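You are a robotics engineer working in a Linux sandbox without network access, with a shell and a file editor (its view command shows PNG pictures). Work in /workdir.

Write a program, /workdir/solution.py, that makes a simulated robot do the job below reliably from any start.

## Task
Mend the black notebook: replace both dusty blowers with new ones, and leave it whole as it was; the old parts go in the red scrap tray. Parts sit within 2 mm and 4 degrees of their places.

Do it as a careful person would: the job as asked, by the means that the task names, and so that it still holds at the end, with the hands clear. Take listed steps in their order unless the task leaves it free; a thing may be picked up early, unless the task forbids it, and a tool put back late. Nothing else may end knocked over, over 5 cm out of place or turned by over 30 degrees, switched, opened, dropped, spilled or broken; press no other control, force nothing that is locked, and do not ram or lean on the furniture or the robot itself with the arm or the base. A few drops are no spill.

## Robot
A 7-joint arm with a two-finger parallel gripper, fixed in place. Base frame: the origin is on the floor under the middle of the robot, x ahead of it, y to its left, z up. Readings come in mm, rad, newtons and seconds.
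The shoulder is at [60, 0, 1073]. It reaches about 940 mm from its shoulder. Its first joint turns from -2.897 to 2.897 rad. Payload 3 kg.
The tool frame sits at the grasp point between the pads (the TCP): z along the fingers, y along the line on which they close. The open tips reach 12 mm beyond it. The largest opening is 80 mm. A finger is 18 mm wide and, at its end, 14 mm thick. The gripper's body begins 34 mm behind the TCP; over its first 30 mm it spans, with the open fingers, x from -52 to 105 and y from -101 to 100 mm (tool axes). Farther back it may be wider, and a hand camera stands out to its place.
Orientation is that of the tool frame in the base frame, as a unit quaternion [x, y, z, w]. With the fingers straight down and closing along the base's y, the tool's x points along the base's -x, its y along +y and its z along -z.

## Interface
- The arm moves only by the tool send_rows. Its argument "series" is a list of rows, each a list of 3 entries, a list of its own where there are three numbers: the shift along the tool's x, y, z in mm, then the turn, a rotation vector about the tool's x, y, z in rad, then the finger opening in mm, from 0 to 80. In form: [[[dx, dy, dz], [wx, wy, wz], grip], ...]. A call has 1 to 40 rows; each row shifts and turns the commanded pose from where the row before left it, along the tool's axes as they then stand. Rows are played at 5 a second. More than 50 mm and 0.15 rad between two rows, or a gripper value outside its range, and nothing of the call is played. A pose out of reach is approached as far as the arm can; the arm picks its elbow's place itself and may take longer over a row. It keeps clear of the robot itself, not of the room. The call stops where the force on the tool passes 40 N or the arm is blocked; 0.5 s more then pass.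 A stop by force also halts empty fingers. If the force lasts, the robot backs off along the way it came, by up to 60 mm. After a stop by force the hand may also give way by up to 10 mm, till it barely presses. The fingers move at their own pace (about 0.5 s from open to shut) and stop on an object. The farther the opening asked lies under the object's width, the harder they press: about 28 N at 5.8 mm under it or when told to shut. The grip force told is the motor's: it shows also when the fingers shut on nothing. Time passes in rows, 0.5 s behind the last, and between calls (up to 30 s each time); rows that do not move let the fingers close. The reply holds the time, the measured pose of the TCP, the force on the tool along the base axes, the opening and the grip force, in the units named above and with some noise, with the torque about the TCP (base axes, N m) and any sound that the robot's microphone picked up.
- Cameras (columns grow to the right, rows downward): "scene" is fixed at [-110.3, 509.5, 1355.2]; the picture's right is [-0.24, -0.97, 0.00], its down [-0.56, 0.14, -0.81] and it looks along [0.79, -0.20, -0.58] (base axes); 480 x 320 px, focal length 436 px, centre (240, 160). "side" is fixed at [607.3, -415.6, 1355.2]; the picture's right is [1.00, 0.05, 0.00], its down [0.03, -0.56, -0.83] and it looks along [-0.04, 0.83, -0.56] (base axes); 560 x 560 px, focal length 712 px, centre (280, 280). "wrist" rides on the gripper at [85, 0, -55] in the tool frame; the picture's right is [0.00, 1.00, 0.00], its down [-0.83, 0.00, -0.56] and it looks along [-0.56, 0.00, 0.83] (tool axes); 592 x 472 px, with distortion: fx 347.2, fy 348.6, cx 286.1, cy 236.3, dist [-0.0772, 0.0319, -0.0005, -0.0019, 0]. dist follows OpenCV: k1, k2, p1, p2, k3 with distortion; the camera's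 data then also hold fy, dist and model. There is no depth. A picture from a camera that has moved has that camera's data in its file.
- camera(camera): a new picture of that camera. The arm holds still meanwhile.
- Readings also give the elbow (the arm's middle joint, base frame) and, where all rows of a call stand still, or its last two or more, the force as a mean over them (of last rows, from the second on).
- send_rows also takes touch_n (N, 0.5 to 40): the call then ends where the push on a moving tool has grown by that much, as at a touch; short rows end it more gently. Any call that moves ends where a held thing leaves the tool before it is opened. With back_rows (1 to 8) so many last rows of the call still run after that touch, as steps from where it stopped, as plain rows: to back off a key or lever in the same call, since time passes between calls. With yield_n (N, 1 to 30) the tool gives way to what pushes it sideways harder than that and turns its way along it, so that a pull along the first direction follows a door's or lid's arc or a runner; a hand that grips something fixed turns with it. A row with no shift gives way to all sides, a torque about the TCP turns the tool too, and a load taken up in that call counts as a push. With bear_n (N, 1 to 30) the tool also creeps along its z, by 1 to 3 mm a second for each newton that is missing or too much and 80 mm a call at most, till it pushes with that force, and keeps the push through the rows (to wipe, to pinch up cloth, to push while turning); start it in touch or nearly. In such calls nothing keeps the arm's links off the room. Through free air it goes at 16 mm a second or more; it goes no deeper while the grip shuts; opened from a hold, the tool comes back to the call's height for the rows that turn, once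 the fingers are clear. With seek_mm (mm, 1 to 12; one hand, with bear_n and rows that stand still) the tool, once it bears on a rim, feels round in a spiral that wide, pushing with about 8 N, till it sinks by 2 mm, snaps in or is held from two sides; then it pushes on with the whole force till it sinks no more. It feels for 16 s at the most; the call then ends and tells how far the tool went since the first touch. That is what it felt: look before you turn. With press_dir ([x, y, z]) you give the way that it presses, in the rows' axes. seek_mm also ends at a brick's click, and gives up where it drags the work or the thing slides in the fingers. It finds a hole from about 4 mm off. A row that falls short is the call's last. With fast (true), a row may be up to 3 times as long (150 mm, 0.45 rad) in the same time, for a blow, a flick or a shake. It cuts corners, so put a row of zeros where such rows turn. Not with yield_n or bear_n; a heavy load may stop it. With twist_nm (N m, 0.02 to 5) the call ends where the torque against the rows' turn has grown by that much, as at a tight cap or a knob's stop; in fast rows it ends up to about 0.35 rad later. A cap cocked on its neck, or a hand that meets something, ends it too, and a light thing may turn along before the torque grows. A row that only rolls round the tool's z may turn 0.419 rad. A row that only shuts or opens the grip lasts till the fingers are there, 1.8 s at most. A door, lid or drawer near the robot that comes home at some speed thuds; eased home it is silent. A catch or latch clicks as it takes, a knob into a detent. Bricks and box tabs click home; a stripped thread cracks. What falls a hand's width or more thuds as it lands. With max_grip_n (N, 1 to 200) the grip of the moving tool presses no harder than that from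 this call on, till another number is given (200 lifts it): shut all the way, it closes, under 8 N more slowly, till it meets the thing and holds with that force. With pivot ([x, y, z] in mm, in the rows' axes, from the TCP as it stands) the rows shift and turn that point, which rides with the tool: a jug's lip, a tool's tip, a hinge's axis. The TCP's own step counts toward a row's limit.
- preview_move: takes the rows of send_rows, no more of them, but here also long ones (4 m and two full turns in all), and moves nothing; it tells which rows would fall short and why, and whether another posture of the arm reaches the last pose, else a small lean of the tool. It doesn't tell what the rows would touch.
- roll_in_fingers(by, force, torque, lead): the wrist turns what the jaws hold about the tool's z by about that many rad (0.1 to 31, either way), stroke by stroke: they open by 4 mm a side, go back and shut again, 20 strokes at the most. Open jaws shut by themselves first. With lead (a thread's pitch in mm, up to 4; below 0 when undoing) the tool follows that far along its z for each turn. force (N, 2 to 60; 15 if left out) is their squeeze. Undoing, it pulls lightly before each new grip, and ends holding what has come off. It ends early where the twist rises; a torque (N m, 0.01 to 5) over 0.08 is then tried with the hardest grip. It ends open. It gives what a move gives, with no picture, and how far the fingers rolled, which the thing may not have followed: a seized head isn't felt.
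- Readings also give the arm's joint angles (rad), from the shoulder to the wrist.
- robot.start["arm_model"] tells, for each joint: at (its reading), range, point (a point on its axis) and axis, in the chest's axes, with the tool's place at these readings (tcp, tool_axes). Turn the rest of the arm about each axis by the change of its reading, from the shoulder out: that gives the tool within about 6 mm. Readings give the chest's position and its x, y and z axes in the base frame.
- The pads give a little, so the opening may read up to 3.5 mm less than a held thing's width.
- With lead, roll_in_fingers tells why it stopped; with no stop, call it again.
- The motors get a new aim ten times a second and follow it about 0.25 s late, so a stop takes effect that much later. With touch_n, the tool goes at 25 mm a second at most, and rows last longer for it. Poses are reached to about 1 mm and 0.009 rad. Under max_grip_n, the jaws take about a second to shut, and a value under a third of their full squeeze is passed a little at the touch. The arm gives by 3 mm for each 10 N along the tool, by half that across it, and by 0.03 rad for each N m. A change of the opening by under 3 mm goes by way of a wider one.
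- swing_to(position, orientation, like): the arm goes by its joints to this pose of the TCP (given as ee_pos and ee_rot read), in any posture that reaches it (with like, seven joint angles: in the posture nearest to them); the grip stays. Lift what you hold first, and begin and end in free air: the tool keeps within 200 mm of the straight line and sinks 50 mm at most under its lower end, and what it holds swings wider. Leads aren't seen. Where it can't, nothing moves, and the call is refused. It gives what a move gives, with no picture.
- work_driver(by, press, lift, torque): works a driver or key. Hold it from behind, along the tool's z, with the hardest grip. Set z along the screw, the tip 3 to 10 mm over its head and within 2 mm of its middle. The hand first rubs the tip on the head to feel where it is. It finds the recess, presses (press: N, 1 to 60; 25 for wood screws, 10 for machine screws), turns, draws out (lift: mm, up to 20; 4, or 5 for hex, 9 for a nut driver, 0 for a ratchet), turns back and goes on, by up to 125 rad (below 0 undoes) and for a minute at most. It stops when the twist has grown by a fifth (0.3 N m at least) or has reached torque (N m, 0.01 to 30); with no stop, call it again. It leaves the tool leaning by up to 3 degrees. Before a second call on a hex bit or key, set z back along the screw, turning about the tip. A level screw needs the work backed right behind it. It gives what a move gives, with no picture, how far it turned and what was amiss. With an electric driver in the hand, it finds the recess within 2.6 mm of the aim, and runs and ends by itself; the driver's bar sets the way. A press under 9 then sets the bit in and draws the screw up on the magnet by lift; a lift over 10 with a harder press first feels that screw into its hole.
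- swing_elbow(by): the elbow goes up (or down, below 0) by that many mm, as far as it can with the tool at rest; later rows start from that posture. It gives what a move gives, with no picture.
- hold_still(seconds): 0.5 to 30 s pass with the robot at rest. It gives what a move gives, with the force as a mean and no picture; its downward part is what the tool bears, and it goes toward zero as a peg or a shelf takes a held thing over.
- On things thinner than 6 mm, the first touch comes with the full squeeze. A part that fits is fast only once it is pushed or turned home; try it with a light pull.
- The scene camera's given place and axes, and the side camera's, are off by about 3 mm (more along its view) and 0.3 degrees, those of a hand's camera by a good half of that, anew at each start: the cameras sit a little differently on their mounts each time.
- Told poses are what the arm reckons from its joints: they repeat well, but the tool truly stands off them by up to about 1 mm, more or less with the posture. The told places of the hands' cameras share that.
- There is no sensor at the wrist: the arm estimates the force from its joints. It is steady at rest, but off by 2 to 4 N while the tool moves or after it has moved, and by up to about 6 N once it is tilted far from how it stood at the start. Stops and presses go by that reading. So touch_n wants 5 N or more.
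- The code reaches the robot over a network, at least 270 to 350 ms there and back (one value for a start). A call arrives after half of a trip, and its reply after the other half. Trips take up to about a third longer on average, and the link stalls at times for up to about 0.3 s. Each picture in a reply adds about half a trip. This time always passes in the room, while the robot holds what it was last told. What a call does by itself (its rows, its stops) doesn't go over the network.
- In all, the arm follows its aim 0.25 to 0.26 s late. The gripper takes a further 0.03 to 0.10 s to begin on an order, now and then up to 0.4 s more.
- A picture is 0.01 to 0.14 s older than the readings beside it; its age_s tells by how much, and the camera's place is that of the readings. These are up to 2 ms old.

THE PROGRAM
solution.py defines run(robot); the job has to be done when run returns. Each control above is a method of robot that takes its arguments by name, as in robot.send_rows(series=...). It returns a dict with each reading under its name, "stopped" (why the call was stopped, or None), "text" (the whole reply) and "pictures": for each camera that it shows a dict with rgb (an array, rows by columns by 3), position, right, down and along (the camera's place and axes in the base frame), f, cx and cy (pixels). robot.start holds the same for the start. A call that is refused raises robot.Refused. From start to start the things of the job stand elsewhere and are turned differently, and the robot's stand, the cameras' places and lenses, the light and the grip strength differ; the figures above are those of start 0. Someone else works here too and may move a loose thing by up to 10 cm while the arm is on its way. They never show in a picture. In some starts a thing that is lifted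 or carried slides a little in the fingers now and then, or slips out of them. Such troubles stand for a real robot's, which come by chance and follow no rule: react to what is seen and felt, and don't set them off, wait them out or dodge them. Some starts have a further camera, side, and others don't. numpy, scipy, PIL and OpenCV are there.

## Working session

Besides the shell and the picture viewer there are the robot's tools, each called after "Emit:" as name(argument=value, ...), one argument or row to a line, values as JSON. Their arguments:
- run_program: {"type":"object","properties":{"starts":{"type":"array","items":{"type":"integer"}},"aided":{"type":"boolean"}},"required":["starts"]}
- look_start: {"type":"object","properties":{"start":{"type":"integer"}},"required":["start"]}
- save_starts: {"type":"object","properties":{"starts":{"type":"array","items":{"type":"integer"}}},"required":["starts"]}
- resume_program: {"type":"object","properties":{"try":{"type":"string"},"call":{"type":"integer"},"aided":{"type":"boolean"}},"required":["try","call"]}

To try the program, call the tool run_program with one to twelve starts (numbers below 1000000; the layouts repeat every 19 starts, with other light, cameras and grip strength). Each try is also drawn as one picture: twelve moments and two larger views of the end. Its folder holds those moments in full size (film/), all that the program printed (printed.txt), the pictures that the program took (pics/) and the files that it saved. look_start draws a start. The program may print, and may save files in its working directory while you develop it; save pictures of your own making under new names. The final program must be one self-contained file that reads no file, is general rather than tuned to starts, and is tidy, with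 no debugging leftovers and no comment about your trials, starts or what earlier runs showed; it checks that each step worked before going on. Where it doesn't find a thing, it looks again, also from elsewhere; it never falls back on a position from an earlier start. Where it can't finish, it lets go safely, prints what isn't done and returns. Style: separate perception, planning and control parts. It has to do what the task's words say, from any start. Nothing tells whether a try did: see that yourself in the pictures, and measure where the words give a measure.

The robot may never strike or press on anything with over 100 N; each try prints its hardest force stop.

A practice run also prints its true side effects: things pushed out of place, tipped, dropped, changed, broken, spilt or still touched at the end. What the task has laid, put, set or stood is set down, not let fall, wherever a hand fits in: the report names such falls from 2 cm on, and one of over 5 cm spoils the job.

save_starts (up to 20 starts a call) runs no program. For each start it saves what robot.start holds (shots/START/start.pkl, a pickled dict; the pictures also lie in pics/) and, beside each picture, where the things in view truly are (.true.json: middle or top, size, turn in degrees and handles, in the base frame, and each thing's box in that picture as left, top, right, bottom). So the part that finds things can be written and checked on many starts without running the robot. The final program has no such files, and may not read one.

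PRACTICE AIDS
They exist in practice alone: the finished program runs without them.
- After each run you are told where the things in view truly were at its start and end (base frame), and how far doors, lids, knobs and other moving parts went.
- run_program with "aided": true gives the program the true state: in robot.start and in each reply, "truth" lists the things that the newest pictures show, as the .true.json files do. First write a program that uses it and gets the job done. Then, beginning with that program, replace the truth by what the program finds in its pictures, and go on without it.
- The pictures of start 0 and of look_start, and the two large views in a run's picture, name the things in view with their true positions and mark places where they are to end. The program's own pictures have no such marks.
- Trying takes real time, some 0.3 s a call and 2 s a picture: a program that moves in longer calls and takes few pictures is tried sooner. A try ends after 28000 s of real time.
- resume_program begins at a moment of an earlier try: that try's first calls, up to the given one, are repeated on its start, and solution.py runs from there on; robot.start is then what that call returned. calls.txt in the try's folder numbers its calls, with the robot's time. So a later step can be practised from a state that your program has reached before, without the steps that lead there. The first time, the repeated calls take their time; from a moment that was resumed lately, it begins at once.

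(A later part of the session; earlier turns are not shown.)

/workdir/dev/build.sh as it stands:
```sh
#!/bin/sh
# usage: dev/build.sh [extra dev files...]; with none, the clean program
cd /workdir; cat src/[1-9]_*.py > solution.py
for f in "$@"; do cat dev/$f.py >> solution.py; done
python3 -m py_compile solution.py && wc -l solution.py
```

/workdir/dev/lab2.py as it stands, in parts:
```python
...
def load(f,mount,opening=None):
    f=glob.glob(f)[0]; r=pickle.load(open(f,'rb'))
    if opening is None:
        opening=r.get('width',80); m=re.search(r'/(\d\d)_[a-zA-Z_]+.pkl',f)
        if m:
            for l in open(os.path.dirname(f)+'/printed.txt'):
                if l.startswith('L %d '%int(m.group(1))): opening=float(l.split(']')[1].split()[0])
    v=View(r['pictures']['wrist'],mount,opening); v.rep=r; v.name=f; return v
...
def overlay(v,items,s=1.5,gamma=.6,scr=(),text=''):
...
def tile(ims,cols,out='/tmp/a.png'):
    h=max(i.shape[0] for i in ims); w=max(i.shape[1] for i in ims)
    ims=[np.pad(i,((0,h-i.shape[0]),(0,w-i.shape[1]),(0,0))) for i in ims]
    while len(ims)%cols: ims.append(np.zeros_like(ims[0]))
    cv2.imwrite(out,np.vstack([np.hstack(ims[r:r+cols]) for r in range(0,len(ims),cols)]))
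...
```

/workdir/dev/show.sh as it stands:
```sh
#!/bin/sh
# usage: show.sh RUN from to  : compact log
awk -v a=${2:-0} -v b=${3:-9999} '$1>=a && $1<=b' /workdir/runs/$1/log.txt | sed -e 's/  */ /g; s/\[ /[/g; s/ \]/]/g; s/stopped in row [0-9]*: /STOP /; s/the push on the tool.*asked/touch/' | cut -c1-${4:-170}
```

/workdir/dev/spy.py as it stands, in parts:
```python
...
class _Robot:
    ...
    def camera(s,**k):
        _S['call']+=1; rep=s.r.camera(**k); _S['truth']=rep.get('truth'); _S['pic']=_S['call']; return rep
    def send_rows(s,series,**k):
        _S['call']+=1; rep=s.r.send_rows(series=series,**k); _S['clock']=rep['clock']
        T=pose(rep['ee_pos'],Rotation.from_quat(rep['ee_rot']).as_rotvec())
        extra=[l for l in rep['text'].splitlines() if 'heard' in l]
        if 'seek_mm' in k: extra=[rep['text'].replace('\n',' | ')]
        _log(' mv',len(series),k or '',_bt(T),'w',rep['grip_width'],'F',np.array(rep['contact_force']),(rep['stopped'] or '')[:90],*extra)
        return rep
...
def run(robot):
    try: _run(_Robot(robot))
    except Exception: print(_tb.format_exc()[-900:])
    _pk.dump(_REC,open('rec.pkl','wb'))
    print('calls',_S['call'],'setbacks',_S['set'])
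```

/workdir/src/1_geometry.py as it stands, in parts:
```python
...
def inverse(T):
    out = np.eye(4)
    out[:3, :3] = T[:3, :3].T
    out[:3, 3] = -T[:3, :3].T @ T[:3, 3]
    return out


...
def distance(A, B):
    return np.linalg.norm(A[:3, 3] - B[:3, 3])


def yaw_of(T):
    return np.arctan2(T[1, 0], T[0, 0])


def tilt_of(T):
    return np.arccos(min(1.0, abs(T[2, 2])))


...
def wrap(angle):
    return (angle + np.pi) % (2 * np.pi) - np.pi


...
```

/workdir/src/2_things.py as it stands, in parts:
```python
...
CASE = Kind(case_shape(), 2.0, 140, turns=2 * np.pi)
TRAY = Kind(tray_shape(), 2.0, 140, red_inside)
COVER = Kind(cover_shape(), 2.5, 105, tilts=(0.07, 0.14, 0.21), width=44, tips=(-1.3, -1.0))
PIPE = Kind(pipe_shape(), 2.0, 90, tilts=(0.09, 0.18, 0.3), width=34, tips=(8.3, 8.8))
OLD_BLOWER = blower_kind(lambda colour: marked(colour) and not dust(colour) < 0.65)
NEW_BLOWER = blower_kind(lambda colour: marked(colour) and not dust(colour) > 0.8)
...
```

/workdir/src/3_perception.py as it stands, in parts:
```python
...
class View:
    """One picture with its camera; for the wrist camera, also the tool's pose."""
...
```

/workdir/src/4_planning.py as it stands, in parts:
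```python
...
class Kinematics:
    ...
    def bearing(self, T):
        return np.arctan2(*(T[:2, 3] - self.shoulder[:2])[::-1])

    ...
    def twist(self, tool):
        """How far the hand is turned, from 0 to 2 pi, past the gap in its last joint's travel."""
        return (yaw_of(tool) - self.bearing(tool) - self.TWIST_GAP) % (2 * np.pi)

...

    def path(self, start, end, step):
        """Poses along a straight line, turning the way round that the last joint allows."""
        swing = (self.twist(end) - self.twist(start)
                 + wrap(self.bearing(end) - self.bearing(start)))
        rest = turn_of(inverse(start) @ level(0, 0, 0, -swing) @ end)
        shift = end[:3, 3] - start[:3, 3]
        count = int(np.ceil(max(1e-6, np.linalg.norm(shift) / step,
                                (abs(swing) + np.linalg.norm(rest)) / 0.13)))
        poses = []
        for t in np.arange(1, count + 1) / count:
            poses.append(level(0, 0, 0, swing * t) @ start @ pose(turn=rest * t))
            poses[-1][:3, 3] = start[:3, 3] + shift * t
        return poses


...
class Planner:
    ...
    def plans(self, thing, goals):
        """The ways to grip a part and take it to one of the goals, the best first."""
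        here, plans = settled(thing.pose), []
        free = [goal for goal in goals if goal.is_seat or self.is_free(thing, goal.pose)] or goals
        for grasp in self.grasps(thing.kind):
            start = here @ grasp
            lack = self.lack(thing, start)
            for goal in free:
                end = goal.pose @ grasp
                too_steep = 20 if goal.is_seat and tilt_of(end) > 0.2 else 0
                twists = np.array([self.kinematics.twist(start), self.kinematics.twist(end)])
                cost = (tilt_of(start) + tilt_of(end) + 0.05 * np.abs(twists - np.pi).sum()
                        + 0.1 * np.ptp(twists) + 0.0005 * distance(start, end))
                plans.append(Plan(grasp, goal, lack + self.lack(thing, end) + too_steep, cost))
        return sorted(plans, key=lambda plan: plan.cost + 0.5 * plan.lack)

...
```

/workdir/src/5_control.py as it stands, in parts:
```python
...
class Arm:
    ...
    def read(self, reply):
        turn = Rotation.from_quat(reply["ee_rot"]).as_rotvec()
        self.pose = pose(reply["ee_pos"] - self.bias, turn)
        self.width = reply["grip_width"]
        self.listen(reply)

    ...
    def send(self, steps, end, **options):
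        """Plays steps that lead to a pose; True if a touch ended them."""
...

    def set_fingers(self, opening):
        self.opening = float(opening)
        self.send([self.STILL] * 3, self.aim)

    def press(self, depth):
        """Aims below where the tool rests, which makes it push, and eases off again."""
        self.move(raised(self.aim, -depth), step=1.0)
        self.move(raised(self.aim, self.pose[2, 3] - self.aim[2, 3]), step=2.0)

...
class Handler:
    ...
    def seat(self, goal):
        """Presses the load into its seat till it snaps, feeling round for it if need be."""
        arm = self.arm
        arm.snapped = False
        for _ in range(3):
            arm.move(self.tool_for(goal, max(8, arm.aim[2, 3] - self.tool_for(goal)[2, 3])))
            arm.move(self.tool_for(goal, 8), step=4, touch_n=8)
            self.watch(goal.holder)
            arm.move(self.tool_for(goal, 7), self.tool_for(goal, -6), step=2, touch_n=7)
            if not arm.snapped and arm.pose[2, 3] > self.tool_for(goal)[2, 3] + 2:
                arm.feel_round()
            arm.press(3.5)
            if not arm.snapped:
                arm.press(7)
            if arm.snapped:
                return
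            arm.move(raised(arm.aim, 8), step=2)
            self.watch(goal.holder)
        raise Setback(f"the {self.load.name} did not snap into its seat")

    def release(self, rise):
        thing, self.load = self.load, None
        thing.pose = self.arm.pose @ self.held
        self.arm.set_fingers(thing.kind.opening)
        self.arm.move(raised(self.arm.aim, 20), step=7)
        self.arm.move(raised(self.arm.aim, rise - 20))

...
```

Emit:
resume_program(
  try="011_start0",
  call=146,
  aided=true,
)

```text
start 0: the program ran to its end; ended at 284 s after 7 calls; force stops 0; side effects: none; picture: runs/012_start0/film.png
truly, at the start (base frame, mm): new blower middle [725.0, 273.0, 744.0], turned -45.0 degrees; new blower middle [795.0, 202.0, 744.0], turned -45.0 degrees; bottom cover middle [512.0, 400.0, 765.0], turned -45.0 degrees; scrap top [665.0, 142.0, 738.0], turned -45.0 degrees; red scrap tray middle [665.0, 142.0, 746.0], turned -45.0 degrees; blue work board middle [587.0, 311.0, 729.0], turned -45.0 degrees; black notebook middle [515.0, 402.0, 748.0], turned -45.0 degrees
truly, at the end (base frame, mm): new blower middle [471.0, 497.0, 750.0], turned -45.0 degrees; new blower middle [609.0, 358.0, 750.0], turned -45.0 degrees; heat pipe middle [550.0, 438.0, 751.0], turned -45.0 degrees; bottom cover middle [174.0, 682.0, 726.0], turned -45.0 degrees; dusty blower middle [634.0, 175.0, 743.0], turned -134.0 degrees; dusty blower middle [695.0, 112.0, 743.0], turned -45.0 degrees; scrap top [665.0, 142.0, 738.0], turned -45.0 degrees; black notebook middle [512.0, 400.0, 748.0], turned -45.0 degrees; blue work board middle [587.0, 311.0, 729.0], turned -45.0 degrees; notebook leaflet middle [701.0, 596.0, 857.0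], turned -49.0 degrees; red scrap tray middle [665.0, 142.0, 746.0], turned -45.0 degrees; computer mouse middle [893.0, 386.0, 741.0], turned -49.0 degrees
truly, parts that move: laptop lid turns from 0 (shut) to 130 (open) degrees: -0 at the start, -0 to -0 on the way, -0 at the end
clock: 276.9
ee_pos: [541.1, 430.0, 761.0]
ee_rot: [0.925, -0.381, 0.002, -0.001]
contact_force: [0.5, 0.2, -0.7]
moment: [0.27, 0.0, -0.04]
grip_width: 33.8
gripper_force: 28.5
joint angles: [0.649, 0.764, 0.082, 1.801, -0.108, 0.578, -1.56]
elbow: [277.1, 174.0, 1244.2]
joints allow a turn about the tool's z of: [4.189, -2.443]
chest position: [0.0, 0.1, 1073.1]
chest axes: [[1.0, 0.0, 0.0], [0.0, 1.0, 0.0], [0.0, 0.0, 1.0]]
[('heat pipe', [552.0, 439.0, 751.0]), ('black notebook', [514.0, 402.0, 748.0])]
37 [540.7, 429.5, 760.6] [-0.7, -1.5, 0.9] 37.0 1.3 ['heard: pop']
[('heat pipe', [550.0, 438.0, 751.0]), ('black notebook', [512.0, 400.0, 748.0])]
41 [541.0, 429.8, 760.9] [-0.4, -0.7, 0.6] 41.2 0.1 []
[('heat pipe', [550.0, 438.0, 751.0]), ('black notebook', [512.0, 400.0, 748.0])]
45 [541.0, 429.8, 760.8] [0.0, -1.0, 0.4] 45.1 0.0 []
[('heat pipe', [550.0, 438.0, 751.0]), ('black notebook', [512.0, 400.0, 748.0])]
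```

```bash
cd /workdir; cat > dev/x1.py <<'EOF'

def run(robot):
    def shot():
        r=robot.camera(camera='wrist')
        print([(t['name'],t['centre']) for t in r.get('truth',[]) if t['name'] in('heat pipe','black notebook')])
    def go(g,n=3,**k):
        r=robot.send_rows(series=[[[0,0,0],[0,0,0],g]]*n,**k); print(g,k,r['ee_pos'],r['contact_force'],r['moment'],r['grip_width'],r['gripper_force'],r['stopped'],[l for l in r['text'].splitlines() if 'heard' in l])
    go(0,5); go(0,5,max_grip_n=10); go(0,5,max_grip_n=3); shot(); go(45,3,max_grip_n=200); shot()
EOF
dev/build.sh x1
```

```text
1427 solution.py
```

Emit:
resume_program(
  try="011_start0",
  call=146,
  aided=true,
)

```text
start 0: the program ran to its end; ended at 285 s after 6 calls; force stops 0; side effects: none; picture: runs/013_start0/film.png
truly, at the start (base frame, mm): new blower middle [725.0, 273.0, 744.0], turned -45.0 degrees; new blower middle [795.0, 202.0, 744.0], turned -45.0 degrees; bottom cover middle [512.0, 400.0, 765.0], turned -45.0 degrees; scrap top [665.0, 142.0, 738.0], turned -45.0 degrees; red scrap tray middle [665.0, 142.0, 746.0], turned -45.0 degrees; blue work board middle [587.0, 311.0, 729.0], turned -45.0 degrees; black notebook middle [515.0, 402.0, 748.0], turned -45.0 degrees
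truly, at the end (base frame, mm): new blower middle [472.0, 498.0, 750.0], turned -45.0 degrees; new blower middle [611.0, 360.0, 750.0], turned -45.0 degrees; heat pipe middle [552.0, 439.0, 751.0], turned -45.0 degrees; bottom cover middle [174.0, 682.0, 726.0], turned -45.0 degrees; dusty blower middle [634.0, 175.0, 743.0], turned -134.0 degrees; dusty blower middle [695.0, 112.0, 743.0], turned -45.0 degrees; scrap top [665.0, 142.0, 738.0], turned -45.0 degrees; black notebook middle [514.0, 402.0, 748.0], turned -45.0 degrees; blue work board middle [587.0, 311.0, 729.0], turned -45.0 degrees; notebook leaflet middle [701.0, 596.0, 857.0], turned -49.0 degrees; red scrap tray middle [665.0, 142.0, 746.0], turned -45.0 degrees; computer mouse middle [893.0, 386.0, 741.0], turned -49.0 degrees
0 {} [541.1, 430.0, 760.9] [2.1, 0.0, 0.7] [-0.24, 0.56, -0.07] 33.8 28.0 None []
0 {'max_grip_n': 10} [541.1, 430.0, 760.9] [0.5, 1.1, -1.6] [0.05, -0.03, 0.02] 33.8 11.6 None []
0 {'max_grip_n': 3} [541.1, 430.0, 760.9] [0.0, -0.7, 0.2] [0.01, 0.06, 0.02] 34.0 3.4 None []
[('heat pipe', [552.0, 439.0, 751.0]), ('black notebook', [514.0, 402.0, 748.0])]
45 {'max_grip_n': 200} [541.1, 429.9, 760.9] [0.9, -0.8, 0.0] [-0.02, 0.15, 0.01] 45.1 0.1 None []
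[('heat pipe', [552.0, 439.0, 751.0]), ('black notebook', [514.0, 402.0, 748.0])]
```

```bash
cd /workdir; python3 - <<'EOF'
p='src/5_control.py'; s=open(p).read()
s=s.replace('''    def set_fingers(self, opening):
        self.opening = float(opening)
        self.send([self.STILL] * 3, self.aim)
''','''    def set_fingers(self, opening, squeeze=200):
        self.opening = float(opening)
        self.send([self.STILL] * 3, self.aim, max_grip_n=squeeze)
''')
s=s.replace('''        thing, self.load = self.load, None
        thing.pose = self.arm.pose @ self.held
        self.arm.set_fingers(thing.kind.opening)
''','''        """Eases the squeeze before it opens, so that the part does not jump."""
        thing, self.load = self.load, None
        thing.pose = self.arm.pose @ self.held
        self.arm.set_fingers(0, squeeze=10)
        self.arm.set_fingers(0, squeeze=3)
        self.arm.set_fingers(thing.kind.opening)
''')
s=s.replace('''            arm.press(3.5)
            if not arm.snapped:
                arm.press(7)
''','''            for depth in (3.5, 7):
                if not arm.snapped:
                    arm.press(depth)
''')
open(p,'w').write(s)
p='src/4_planning.py'; s=open(p).read()
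s=s.replace('''                twists = np.array([self.kinematics.twist(start), self.kinematics.twist(end)])
                cost = (tilt_of(start) + tilt_of(end) + 0.05 * np.abs(twists - np.pi).sum()
                        + 0.1 * np.ptp(twists) + 0.0005 * distance(start, end))
''','''                cost = (sum(tilt_of(T) + 0.05 * abs(self.kinematics.twist(T) - np.pi)
                            for T in (start, end))
                        + 0.15 * abs(self.kinematics.swing(start, end))
                        + 0.0005 * distance(start, end))
''')
s=s.replace('''    def path(self, start, end, step):
        """Poses along a straight line, turning the way round that the last joint allows."""
        swing = (self.twist(end) - self.twist(start)
                 + wrap(self.bearing(end) - self.bearing(start)))
''','''    def swing(self, start, end):
        """The turn about the vertical between two poses, the way round that the joint allows."""
        return self.twist(end) - self.twist(start) + wrap(self.bearing(end) - self.bearing(start))

    def path(self, start, end, step):
        """Poses along a straight line, at most a step and a small turn apart."""
        swing = self.swing(start, end)
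''')
open(p,'w').write(s)
p='dev/spy.py'; s=open(p).read()
s=s.replace("(rep['stopped'] or '')[:90],*extra)","*extra,(rep['stopped'] or '').replace('the force on the tool changed by as much as was asked; the commanded pose is now the measured one','touch')[:90])")
s=s.replace("    print('calls',_S['call'],'setbacks',_S['set'])","    print('setbacks',_S['set'])")
open(p,'w').write(s)
EOF
dev/build.sh spy
```

```text
1495 solution.py
```

Emit:
run_program(
  starts=[1,2,8,10,15,16],
)

```text
start 1: the program ran to its end; ended at 626 s after 328 calls; force stops 0; side effects: none; picture: runs/014_start1/film.png
truly, at the start (base frame, mm): new blower middle [470.0, 655.0, 744.0], turned 0.0 degrees; new blower middle [570.0, 655.0, 744.0], turned 0.0 degrees; bottom cover middle [230.0, 595.0, 765.0], turned 0.0 degrees; scrap top [520.0, 520.0, 738.0], turned 0.0 degrees; black notebook middle [230.0, 598.0, 748.0], turned 0.0 degrees
truly, at the end (base frame, mm): new blower middle [131.0, 635.0, 750.0], turned -1.0 degrees; new blower middle [327.0, 634.0, 751.0], turned 1.0 degrees; bottom cover middle [229.0, 593.0, 765.0], turned 0.0 degrees; dusty blower middle [478.0, 520.0, 743.0], turned 0.0 degrees; dusty blower middle [563.0, 520.0, 743.0], turned 0.0 degrees; scrap top [520.0, 520.0, 738.0], turned 0.0 degrees; red scrap tray middle [520.0, 520.0, 746.0], turned 0.0 degrees; blue work board middle [345.0, 585.0, 729.0], turned 0.0 degrees; solid state drive middle [800.0, 570.0, 727.0], turned -2.0 degrees; black notebook middle [229.0, 596.0, 748.0], turned 0.0 degrees; laptop battery middle [840.0, 480.0, 728.0], turned 1.0 degrees; computer mouse middle [509.0, 854.0, 741.0], turned -4.0 degrees
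setbacks ['72 the scrap tray was not where it had been', '171 the new blower came loose again', '191 the new blower came loose again', '211 the new blower came loose again', '231 the new blower came loose again', '281 the heat pipe came loose again']

start 2: the program ran to its end; ended at 378 s after 199 calls; force stops 0; side effects: none; picture: runs/014_start2/film.png
truly, at the start (base frame, mm): new blower middle [555.0, -320.0, 744.0], turned -90.0 degrees; new blower middle [555.0, -420.0, 744.0], turned -90.0 degrees; bottom cover middle [495.0, -80.0, 765.0], turned -90.0 degrees; scrap top [420.0, -370.0, 738.0], turned -90.0 degrees; black notebook middle [498.0, -80.0, 748.0], turned -90.0 degrees; dropper cap middle [793.0, 438.0, 789.0], turned 0.0 degrees; notebook leaflet middle [757.0, -74.0, 857.0], turned -91.0 degrees; oil bottle middle [793.0, 438.0, 755.0], turned 0.0 degrees
truly, at the end (base frame, mm): new blower middle [536.0, 18.0, 750.0], turned -90.0 degrees; new blower middle [536.0, -178.0, 750.0], turned -90.0 degrees; bottom cover middle [494.0, -80.0, 765.0], turned -90.0 degrees; dusty blower middle [414.0, -327.0, 743.0], turned -90.0 degrees; dusty blower middle [421.0, -412.0, 743.0], turned -90.0 degrees; scrap top [420.0, -370.0, 738.0], turned -90.0 degrees; red scrap tray middle [420.0, -370.0, 746.0], turned -90.0 degrees; blue work board middle [485.0, -195.0, 729.0], turned -90.0 degrees; solid state drive middle [470.0, -650.0, 727.0], turned -92.0 degrees; black notebook middle [497.0, -80.0, 748.0], turned -90.0 degrees; laptop battery middle [380.0, -690.0, 728.0], turned -89.0 degrees; computer mouse middle [754.0, -359.0, 741.0], turned -94.0 degrees
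truly, parts that move: laptop lid turns from 0 (shut) to 130 (open) degrees: -0 at the start, -0 to -0 on the way, -0 at the end
setbacks ['54 a part slipped out of the fingers']

start 8: the program ran to its end; ended at 352 s after 189 calls; force stops 0; side effects: none; picture: runs/014_start8/film.png
truly, at the start (base frame, mm): new blower middle [505.0, -270.0, 744.0], turned -90.0 degrees; new blower middle [505.0, -370.0, 744.0], turned -90.0 degrees; bottom cover middle [445.0, -30.0, 765.0], turned -90.0 degrees; scrap top [370.0, -320.0, 738.0], turned -90.0 degrees; red scrap tray middle [370.0, -320.0, 746.0], turned -90.0 degrees; laptop battery middle [330.0, -640.0, 728.0], turned -89.0 degrees; solid state drive middle [420.0, -600.0, 727.0], turned -92.0 degrees; blue parts tray middle [375.0, -710.0, 729.0], turned -90.0 degrees; solid state drive middle [420.0, -715.0, 727.0], turned -87.0 degrees
truly, at the end (base frame, mm): new blower middle [485.0, 67.0, 750.0], turned -90.0 degrees; new blower middle [485.0, -129.0, 750.0], turned -90.0 degrees; bottom cover middle [443.0, -31.0, 765.0], turned -90.0 degrees; dusty blower middle [365.0, -278.0, 743.0], turned -89.0 degrees; dusty blower middle [370.0, -362.0, 743.0], turned -90.0 degrees; scrap top [370.0, -320.0, 738.0], turned -90.0 degrees; red scrap tray middle [370.0, -320.0, 746.0], turned -90.0 degrees; blue work board middle [435.0, -145.0, 729.0], turned -90.0 degrees; solid state drive middle [420.0, -600.0, 727.0], turned -92.0 degrees; black notebook middle [446.0, -31.0, 748.0], turned -90.0 degrees; laptop battery middle [330.0, -640.0, 728.0], turned -89.0 degrees; computer mouse middle [704.0, -309.0, 741.0], turned -94.0 degrees
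truly, parts that move: laptop lid turns from 0 (shut) to 130 (open) degrees: -0 at the start, -0 to -0 on the way, -0 at the end
setbacks ['119 the new blower was not where it had been']

start 10: the program ran to its end; ended at 575 s after 298 calls; force stops 0; side effects: none; picture: runs/014_start10/film.png
truly, at the start (base frame, mm): new blower middle [370.0, 555.0, 744.0], turned 0.0 degrees; new blower middle [470.0, 555.0, 744.0], turned 0.0 degrees; bottom cover middle [130.0, 495.0, 765.0], turned 0.0 degrees; scrap top [420.0, 420.0, 738.0], turned 0.0 degrees; red scrap tray middle [420.0, 420.0, 746.0], turned 0.0 degrees; blue work board middle [245.0, 485.0, 729.0], turned 0.0 degrees; solid state drive middle [700.0, 470.0, 727.0], turned -2.0 degrees; laptop battery middle [740.0, 380.0, 728.0], turned 1.0 degrees
truly, at the end (base frame, mm): new blower middle [180.0, 533.0, 750.0], turned 2.0 degrees; new blower middle [-16.0, 526.0, 750.0], turned 2.0 degrees; bottom cover middle [83.0, 488.0, 765.0], turned 2.0 degrees; dusty blower middle [462.0, 420.0, 743.0], turned -90.0 degrees; dusty blower middle [378.0, 420.0, 743.0], turned 0.0 degrees; scrap top [420.0, 420.0, 738.0], turned 0.0 degrees; red scrap tray middle [420.0, 420.0, 746.0], turned 0.0 degrees; blue work board middle [245.0, 485.0, 729.0], turned 0.0 degrees; solid state drive middle [700.0, 470.0, 727.0], turned -2.0 degrees; laptop battery middle [740.0, 380.0, 728.0], turned 1.0 degrees; black notebook middle [83.0, 491.0, 748.0], turned 2.0 degrees; computer mouse middle [409.0, 754.0, 741.0], turned -4.0 degrees
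truly, parts that move: laptop lid turns from 0 (shut) to 130 (open) degrees: -0 at the start, -0 to -0 on the way, -0 at the end
setbacks ['54 a part slipped out of the fingers', '85 a part slipped out of the fingers', '109 the dusty blower was not where it had been', '116 the fingers met something at the dusty blower', '122 the fingers met something at the dusty blower', '127 the dusty blower was not where it had been', '134 the dusty blower was not where it had been', '142 the fingers met something at the dusty blower', '148 the fingers met something at the dusty blower', '154 the fingers met something at the dusty blower', '184 the notebook was not where it had been', '218 the new blower was not where it had been']

start 15: the program ran to its end; ended at 412 s after 233 calls; force stops 0; side effects: none; picture: runs/014_start15/film.png
truly, at the start (base frame, mm): new blower middle [420.0, 605.0, 744.0], turned 0.0 degrees; new blower middle [520.0, 605.0, 744.0], turned 0.0 degrees; bottom cover middle [180.0, 545.0, 765.0], turned 0.0 degrees; scrap top [461.0, 496.0, 738.0], turned -179.0 degrees; blue work board middle [295.0, 535.0, 729.0], turned 0.0 degrees; red scrap tray middle [461.0, 496.0, 746.0], turned -179.0 degrees; black notebook middle [180.0, 548.0, 748.0], turned 0.0 degrees
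truly, at the end (base frame, mm): new blower middle [84.0, 587.0, 750.0], turned 0.0 degrees; new blower middle [280.0, 587.0, 750.0], turned 0.0 degrees; bottom cover middle [182.0, 545.0, 765.0], turned 0.0 degrees; dusty blower middle [419.0, 496.0, 743.0], turned 1.0 degrees; dusty blower middle [503.0, 497.0, 743.0], turned 1.0 degrees; scrap top [461.0, 496.0, 738.0], turned -179.0 degrees; red scrap tray middle [461.0, 496.0, 746.0], turned -179.0 degrees; blue work board middle [295.0, 535.0, 729.0], turned 0.0 degrees; black notebook middle [182.0, 548.0, 748.0], turned 0.0 degrees; solid state drive middle [750.0, 520.0, 727.0], turned -2.0 degrees; computer mouse middle [459.0, 804.0, 741.0], turned -4.0 degrees; laptop battery middle [790.0, 430.0, 728.0], turned 1.0 degrees
truly, parts that move: laptop lid turns from 0 (shut) to 130 (open) degrees: -0 at the start, -0 to -0 on the way, -0 at the end
setbacks ['104 the fingers met something at the new blower', '147 the fingers met something at the new blower']

start 16: the program ran to its end; ended at 323 s after 164 calls; force stops 0; side effects: none; picture: runs/014_start16/film.png
truly, at the start (base frame, mm): new blower middle [420.0, 705.0, 744.0], turned 0.0 degrees; new blower middle [520.0, 705.0, 744.0], turned 0.0 degrees; bottom cover middle [180.0, 645.0, 765.0], turned 0.0 degrees; scrap top [470.0, 570.0, 738.0], turned 0.0 degrees; red scrap tray middle [470.0, 570.0, 746.0], turned 0.0 degrees; blue work board middle [295.0, 635.0, 729.0], turned 0.0 degrees
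truly, at the end (base frame, mm): new blower middle [82.0, 687.0, 750.0], turned 0.0 degrees; new blower middle [520.0, 706.0, 744.0], turned 0.0 degrees; heat pipe middle [-50.0, 605.0, 726.0], turned -90.0 degrees; bottom cover middle [-261.0, 605.0, 726.0], turned 0.0 degrees; dusty blower middle [428.0, 570.0, 743.0], turned 0.0 degrees; dusty blower middle [512.0, 570.0, 743.0], turned 0.0 degrees; scrap top [470.0, 570.0, 738.0], turned 0.0 degrees; red scrap tray middle [470.0, 570.0, 746.0], turned 0.0 degrees; blue work board middle [295.0, 635.0, 729.0], turned 0.0 degrees; computer mouse middle [459.0, 904.0, 741.0], turned -4.0 degrees; solid state drive middle [750.0, 620.0, 727.0], turned -2.0 degrees; black notebook middle [180.0, 648.0, 748.0], turned 0.0 degrees; laptop battery middle [790.0, 530.0, 728.0], turned 1.0 degrees; notebook leaflet middle [172.0, 922.0, 857.0], turned -3.0 degrees; solid state drive middle [865.0, 620.0, 727.0], turned 3.0 degrees; blue parts tray middle [860.0, 575.0, 729.0], turned 0.0 degrees
truly, parts that move: laptop lid turns from 0 (shut) to 130 (open) degrees: -0 at the start, -0 to -0 on the way, -0 at the end
Stopped: the arm fell short. Not done: fit the second new blower; put the heat pipe back; put the cover back; check the scrap tray.
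setbacks ['127 the new blower was not where it had been', '145 the new blower was not where it had been', '156 the arm fell short', '157 the arm fell short', '158 the arm fell short', '159 the arm fell short', '160 the arm fell short', '161 the arm fell short', '162 the arm fell short', '163 the arm fell short', '164 the arm fell short']
```

```bash
cd /workdir; dev/show.sh 014_start1 68 76 150; echo; dev/show.sh 014_start1 160 172 150; echo; dev/show.sh 014_start1 183 190 150;  echo; dev/show.sh 014_start1 272 281 150
```

```text
 68 mv 3 {'max_grip_n': 200} [-97. 42.4 0.1 0.4 0.2] w 52.6 F [-0.4 -3. 2.3] 
 69 mv 4 [-97.4 42.3 7.5 0.4 0.2] w 52.6 F [-0.3 -1.9 3.6] heard: pop 
 70 SEE dusty blower 0.87 [-98. 41.9 1.6 0.1 0.3] d [0.1 0.1 0.2 4.7 -4.6 -6.4] dust 0.97
 71 mv 26 [248.4 -75.7 19.6 0.4 0.5] w 52.6 F [-2.1 -1.7 3.1] 
 72 SEE dusty blower 0.88 [247.4 -76. 13.7 0.2 0.2] d [0. -0. 0. -0.8 0.2 0.8] dust 0.88
 72 NOT scrap tray 0.00 [289.6 -74.9 -3.9 -0. 0.] d [0. 0. 0. 0. 0. 0.] 
 72 NOT scrap tray 0.51 [289.6 -74.9 -3.9 -0. 0.] d [0. 0. 0. 0. 0. 0.] 
 72 SETBACK the scrap tray was not where it had been
 73 mv 3 {'max_grip_n': 200} [248.4 -75.7 19.7 0.4 0.4] w 52.6 F [-1.2 -1.7 2.7] 
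 74 mv 13 {'touch_n': 6} [248.8 -74.9 -6. 0.4 0.4] w 52.6 F [-1. -2.8 3.8] STOP the force on the tool changed by as much as was asked; the commanded p
 75 mv 3 {'max_grip_n': 10} [248.8 -74.9 -6.1 0.4 0.3] w 53.4 F [-1. -3. 3.9] 
 76 mv 3 {'max_grip_n': 3} [248.8 -74.9 -6.1 0.4 0.3] w 53.4 F [-0.9 -2.9 3.8] 

160 mv 1 [92.4 42.3 5.6 1.6 29.7] w 53.0 F [0.2 -3.2 2.8] 
161 SEE new blower 0.86 [98. 41.6 1.8 0.1 0.5] d [-0. 0. -0. -2.2 1.1 2.8] dust 0.26
161 SEE notebook 0.66 [-0.1 -0.3 0.5 0.2 0.] d [0.1 -0.3 -0. 0. 0. 0.4] 
162 mv 8 {'touch_n': 7} [92.3 42.5 -1.5 1.4 30.2] w 53.0 F [-1.3 -1.7 4.8] STOP the force on the tool changed by as much as was asked; the commanded p
163 mv 4 [92.4 42.5 -2.1 1.4 30.] w 53.0 F [-2.5 -3.9 9.3] 
164 mv 2 [92.3 42.6 -1.7 1.7 30.1] w 53.0 F [-1.1 -1.2 5.2] 
165 mv 7 [92.4 42.6 -2.3 1.2 30.] w 53.0 F [-2.7 -7. 16.9] 
166 mv 4 [92.5 42.6 -1.8 1.7 30.1] w 53.0 F [-2.5 -2.4 7.7] heard: snap 
167 mv 3 {'max_grip_n': 10} [92.4 42.5 -1.9 1.5 30.2] w 53.4 F [-2.4 -1.9 6.2] 
168 mv 3 {'max_grip_n': 3} [92.4 42.5 -2. 1.4 30.2] w 53.8 F [-1.4 -3.4 6.2] 
169 mv 3 {'max_grip_n': 200} [92.5 42.1 -1.6 1.7 30.2] w 64.7 F [-1.4 -4.3 6.9] heard: pop 
170 mv 3 [92.7 42.1 17.3 1.9 30.2] w 64.7 F [-0.4 -2.9 2.] 
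171 mv 1 [92.5 42.3 62.5 1.9 30.2] w 64.7 F [-1.6 -2.4 2.9] 
171 SETBACK the new blower came loose again
171 PLAN new blower lack 0.0 cost 0.12 from [97.9 42.1 -0.2 0.3 0.1] to [97.8 41.9 -0.4 0.2 0.]
172 mv 5 [98.7 42.6 64.7 0.3 0.3] w 64.7 F [-1.7 -1.8 3.] 

183 mv 1 {'touch_n': 8} [99.9 42.7 7.5 0.3 0.1] w 52.6 F [1.2 -2.4 2.1] 
184 SEE new blower 0.89 [99.5 42.2 2.3 0.1 0.] d [-0. 0. -0. -0.9 -0.6 0.4] dust 0.45
184 SEE notebook 0.76 [3. -0.2 0.8 0.1 0.] d [2.1 -0. -0. 0. 0. 0.2] 
185 mv 8 {'touch_n': 7} [101.6 43. 3.3 0.4 0.6] w 52.6 F [-1.5 -1. 3.9] STOP the force on the tool changed by as much as was asked; the commanded pos
186 mv 3 {'bear_n': 12, 'seek_mm': 3} [96.1 43.9 0.1 3.1 0.6] w 52.6 F [1.5 -1.2 3.5] clock: 366.6 | ee_pos: [324.4, 638.6, 761.7] | ee_rot: [1.0, 0.0
187 mv 3 {'max_grip_n': 10} [96.1 43.9 0.1 3.1 0.6] w 53.0 F [1.7 -1. 2.8] 
188 mv 3 {'max_grip_n': 3} [96.1 43.9 0.1 3.1 0.6] w 53.4 F [1.8 -1.3 2.6] 
189 mv 3 {'max_grip_n': 200} [96.1 43.9 0.1 3.1 0.6] w 64.7 F [1.9 -1.2 2.4] heard: pop 
190 mv 3 [96.2 44. 20.3 3.1 0.6] w 64.7 F [0.2 -1.4 3.5] 

272 SEE heat pipe 0.83 [1.8 41.2 21. -0.5 0.3] d [-0.1 0.1 0. 2.1 -1.9 -3.6] 
272 SEE notebook 0.78 [-0.7 -1.6 0.7 -0.2 0.] d [-2.8 0. 0. 0. 0. -0.8] 
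273 mv 1 [-0.2 40.9 23.8 -0.2 0.3] w 33.5 F [-1.1 -2.5 4.1] 
274 mv 4 {'touch_n': 8} [-1. 41. 8.1 -0.2 0.3] w 33.5 F [-1.5 -2. 2.2] 
275 SEE heat pipe 0.89 [-0.8 40.2 5.2 0. 0.2] d [-0.1 -0. -0.1 0.3 2. -0.4] 
275 SEE notebook 0.81 [-0.7 -1.8 0.8 -0.1 0.] d [0. -0.2 0.1 0. 0. 1.4] 
276 mv 8 {'touch_n': 7} [-1. 40.9 -0.1 -0.1 0.3] w 33.5 F [-1.2 -2.5 2.] heard: snap STOP the force on the tool changed by as much as was asked; the c
277 mv 3 {'max_grip_n': 10} [-1. 40.9 -0.1 -0.1 0.2] w 33.9 F [-0.9 -2. 3.1] 
278 mv 3 {'max_grip_n': 3} [-1. 40.9 -0. -0.1 0.2] w 33.9 F [-1. -2. 3.] heard: pop 
279 mv 3 {'max_grip_n': 200} [-1. 40.9 -0.1 -0.1 0.2] w 44.9 F [-1.2 -2.4 2.3] heard: pop 
280 mv 3 [-0.4 40.8 20.1 -0.1 0.1] w 44.9 F [-2.1 -3.1 2.] 
281 mv 2 [-1. 40.8 90. -0.1 0.1] w 44.9 F [-0.4 -1.9 1.7] 
281 SETBACK the heat pipe came loose again
281 PLAN heat pipe lack 0.0 cost 0.10 from [-0.8 40.3 0.5 0. 0.1] to [-0.6 40.2 0.8 -0.1 0.]
```

```bash
cd /workdir; cat >> dev/lab2.py <<'EOF'
import json
class Run:
    def __init__(s,name):
        s.d='runs/'+name; s.R=pickle.load(open(s.d+'/rec.pkl','rb'))
        calls=[int(l.split()[0]) for l in open(s.d+'/calls.txt') if 'camera' in l]
        pics=sorted(glob.glob(s.d+'/pics/*_wrist.png'))[1:]
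        s.pic=dict(zip(calls,pics)); assert len(calls)==len(pics),(len(calls),len(pics))
    def picture(s,n):
        f=s.pic[n]; p=json.load(open(f[:-4]+'.json')); p['rgb']=cv2.imread(f)[:,:,::-1].copy(); return p
    def view(s,r): return View(s.picture(r['pic']),r['mount'],r['width'])
    def at(s,n,name=''): return [r for r in s.R if r['pic']==n and name in r['name']]
KINDS={'notebook':CASE,'cover':COVER,'heat pipe':PIPE,'scrap tray':TRAY,'dusty blower':OLD_BLOWER,'new blower':NEW_BLOWER}
def bt(r,T):
    D=inverse(r['bench'])@T; return np.r_[D[:3,3],np.degrees(yaw_of(D)),np.degrees(tilt_of(D))].round(1)
def show(run,n,name,s=1.3,T=None):
    r=run.at(n,name)[-1]; return overlay(run.view(r),[(KINDS[r['name']],r['now'] if T is None else T)],s=s,scr=r['screens'],text='%s %d %s %.2f'%(run.d[5:],n,r['name'],r['lik']))
EOF
cat runs/014_start1/pics/002_wrist.json | head -c 600; grep -h "PLAN new\|SEE notebook" runs/014_start1/log.txt | sed 's/  */ /g' | cut -c1-130; python3 - <<'EOF'
import sys; sys.path.insert(0,'dev')
from lab2 import *
a=Run('014_start1')
tile([show(a,72,'tray'),show(a,184,'notebook'),show(a,161,'notebook'),show(a,272,'notebook')],2)
EOF
```

```text
{"position": [217.0, 443.4, 1105.2], "right": [-0.9407, 0.339, -0.001], "down": [0.2802, 0.7794, 0.5602], "along": [0.1908, 0.5267, -0.8283], "f": 347.2, "cx": 286.1, "cy": 236.3, "fy": 348.6, "dist": [-0.0772, 0.0319, -0.0005, -0.0019, 0], "model": "radial", "age_s": 0.079}119 PLAN new blower lack 0.0 cost 0.28 from [239.6 60.4 -6.2 -0.4 0.8] to [-97.9 41.7 -0.4 -0. 0. ]
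129 SEE notebook 0.81 [ 0.5 -0.2 0.6 0.1 0. ] d [0.4 0.1 0.1 0. 0. 1.5] 
132 SEE notebook 0.81 [ 0.4 -0.1 0.6 0.1 0. ] d [-0. 0.1 -0. 0. 0. -0.1] 
139 PLAN new blower lack 20.0 cost 1.30 from [333.6 58.7 -5. -0.3 31.1] to [92.4 41.9 -1. 0.1 30. ]
149 SEE notebook 0.66 [ 0.1 -0.4 0.4 0.1 0. ] d [-0.4 -0.2 -0.1 0. 0. 1.6] 
152 SEE notebook 0.65 [-0.1 -0.3 0.3 0.1 0. ] d [-0.2 0.1 -0.1 0. 0. -0.2] 
159 SEE notebook 0.64 [-0.2 -0.1 0.5 0.1 0. ] d [-0. 0.2 0.2 0. 0. -0.1] 
161 SEE notebook 0.66 [-0.1 -0.3 0.5 0.2 0. ] d [ 0.1 -0.3 -0. 0. 0. 0.4] 
171 PLAN new blower lack 0.0 cost 0.12 from [97.9 42.1 -0.2 0.3 0.1] to [97.8 41.9 -0.4 0.2 0. ]
181 SEE notebook 0.79 [ 0.9 -0.2 0.8 0.1 0. ] d [ 1. 0.1 0.3 0. 0. -0.2] 
184 SEE notebook 0.76 [ 3. -0.2 0.8 0.1 0. ] d [ 2.1 -0. -0. 0. 0. 0.2] 
191 PLAN new blower lack 0.0 cost 0.13 from [95.8 43.5 0.2 2.9 0.5] to [100.9 42. -0.1 0.1 0. ]
201 SEE notebook 0.78 [0.8 0.9 0.8 0.6 0. ] d [-2.2 1.2 -0. 0. 0. 8.4] 
204 SEE notebook 0.77 [1. 0.9 0.6 0.7 0. ] d [ 0.2 -0. -0.1 0. 0. 0.5] 
211 PLAN new blower lack 0.0 cost 0.13 from [95.7 43.7 -0.1 2.6 0.3] to [98.5 44. -0.3 0.7 0. ]
221 SEE notebook 0.76 [0.5 0.8 0.7 0.6 0. ] d [-0.4 -0. 0. 0. 0. -0.7] 
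224 SEE notebook 0.78 [0.7 0.9 0.6 0.6 0. ] d [ 0.2 0.1 -0. 0. 0. 0.1] 
231 PLAN new blower lack 0.0 cost 0.13 from [96.6 41.9 -0.4 2.5 0.9] to [98.3 44. -0.3 0.6 0. ]
241 SEE notebook 0.80 [ 1.3 -0.4 0.8 0.2 0. ] d [ 0.5 -1.3 0.2 0. 0. -6.6] 
244 SEE notebook 0.75 [ 1.1 -0.5 0.5 0.3 0. ] d [-0.2 -0.2 -0.3 0. 0. 0.4] 
252 SEE notebook 0.75 [ 2.1 -1.7 0.8 -0.1 0. ] d [ 1. -1.2 0.3 0. 0. -6.2] 
254 SEE notebook 0.76 [ 2.1 -1.6 0.6 -0.1 0. ] d [-0.1 0.1 -0.1 0. 0. -0.5] 
272 SEE notebook 0.78 [-0.7 -1.6 0.7 -0.2 0. ] d [-2.8 0. 0. 0. 0. -0.8] 
275 SEE notebook 0.81 [-0.7 -1.8 0.8 -0.1 0. ] d [ 0. -0.2 0.1 0. 0. 1.4] 
291 SEE notebook 0.78 [-0.7 -1.6 0.7 -0.1 0. ] d [-0.1 0.2 -0.1 0. 0. -0.8] 
294 SEE notebook 0.81 [-0.9 -1.6 0.7 -0.1 0. ] d [-0.1 -0. -0. 0. 0. -0. ] 
303 SEE notebook 0.88 [-1.3 -1.8 0.1 -0.2 0. ] d [-0.4 -0.1 -0.6 0. 0. -0.8] 
305 SEE notebook 0.90 [-1.1 -1.7 0.6 -0.1 0. ] d [0.2 0. 0.5 0. 0. 1.2] 
```

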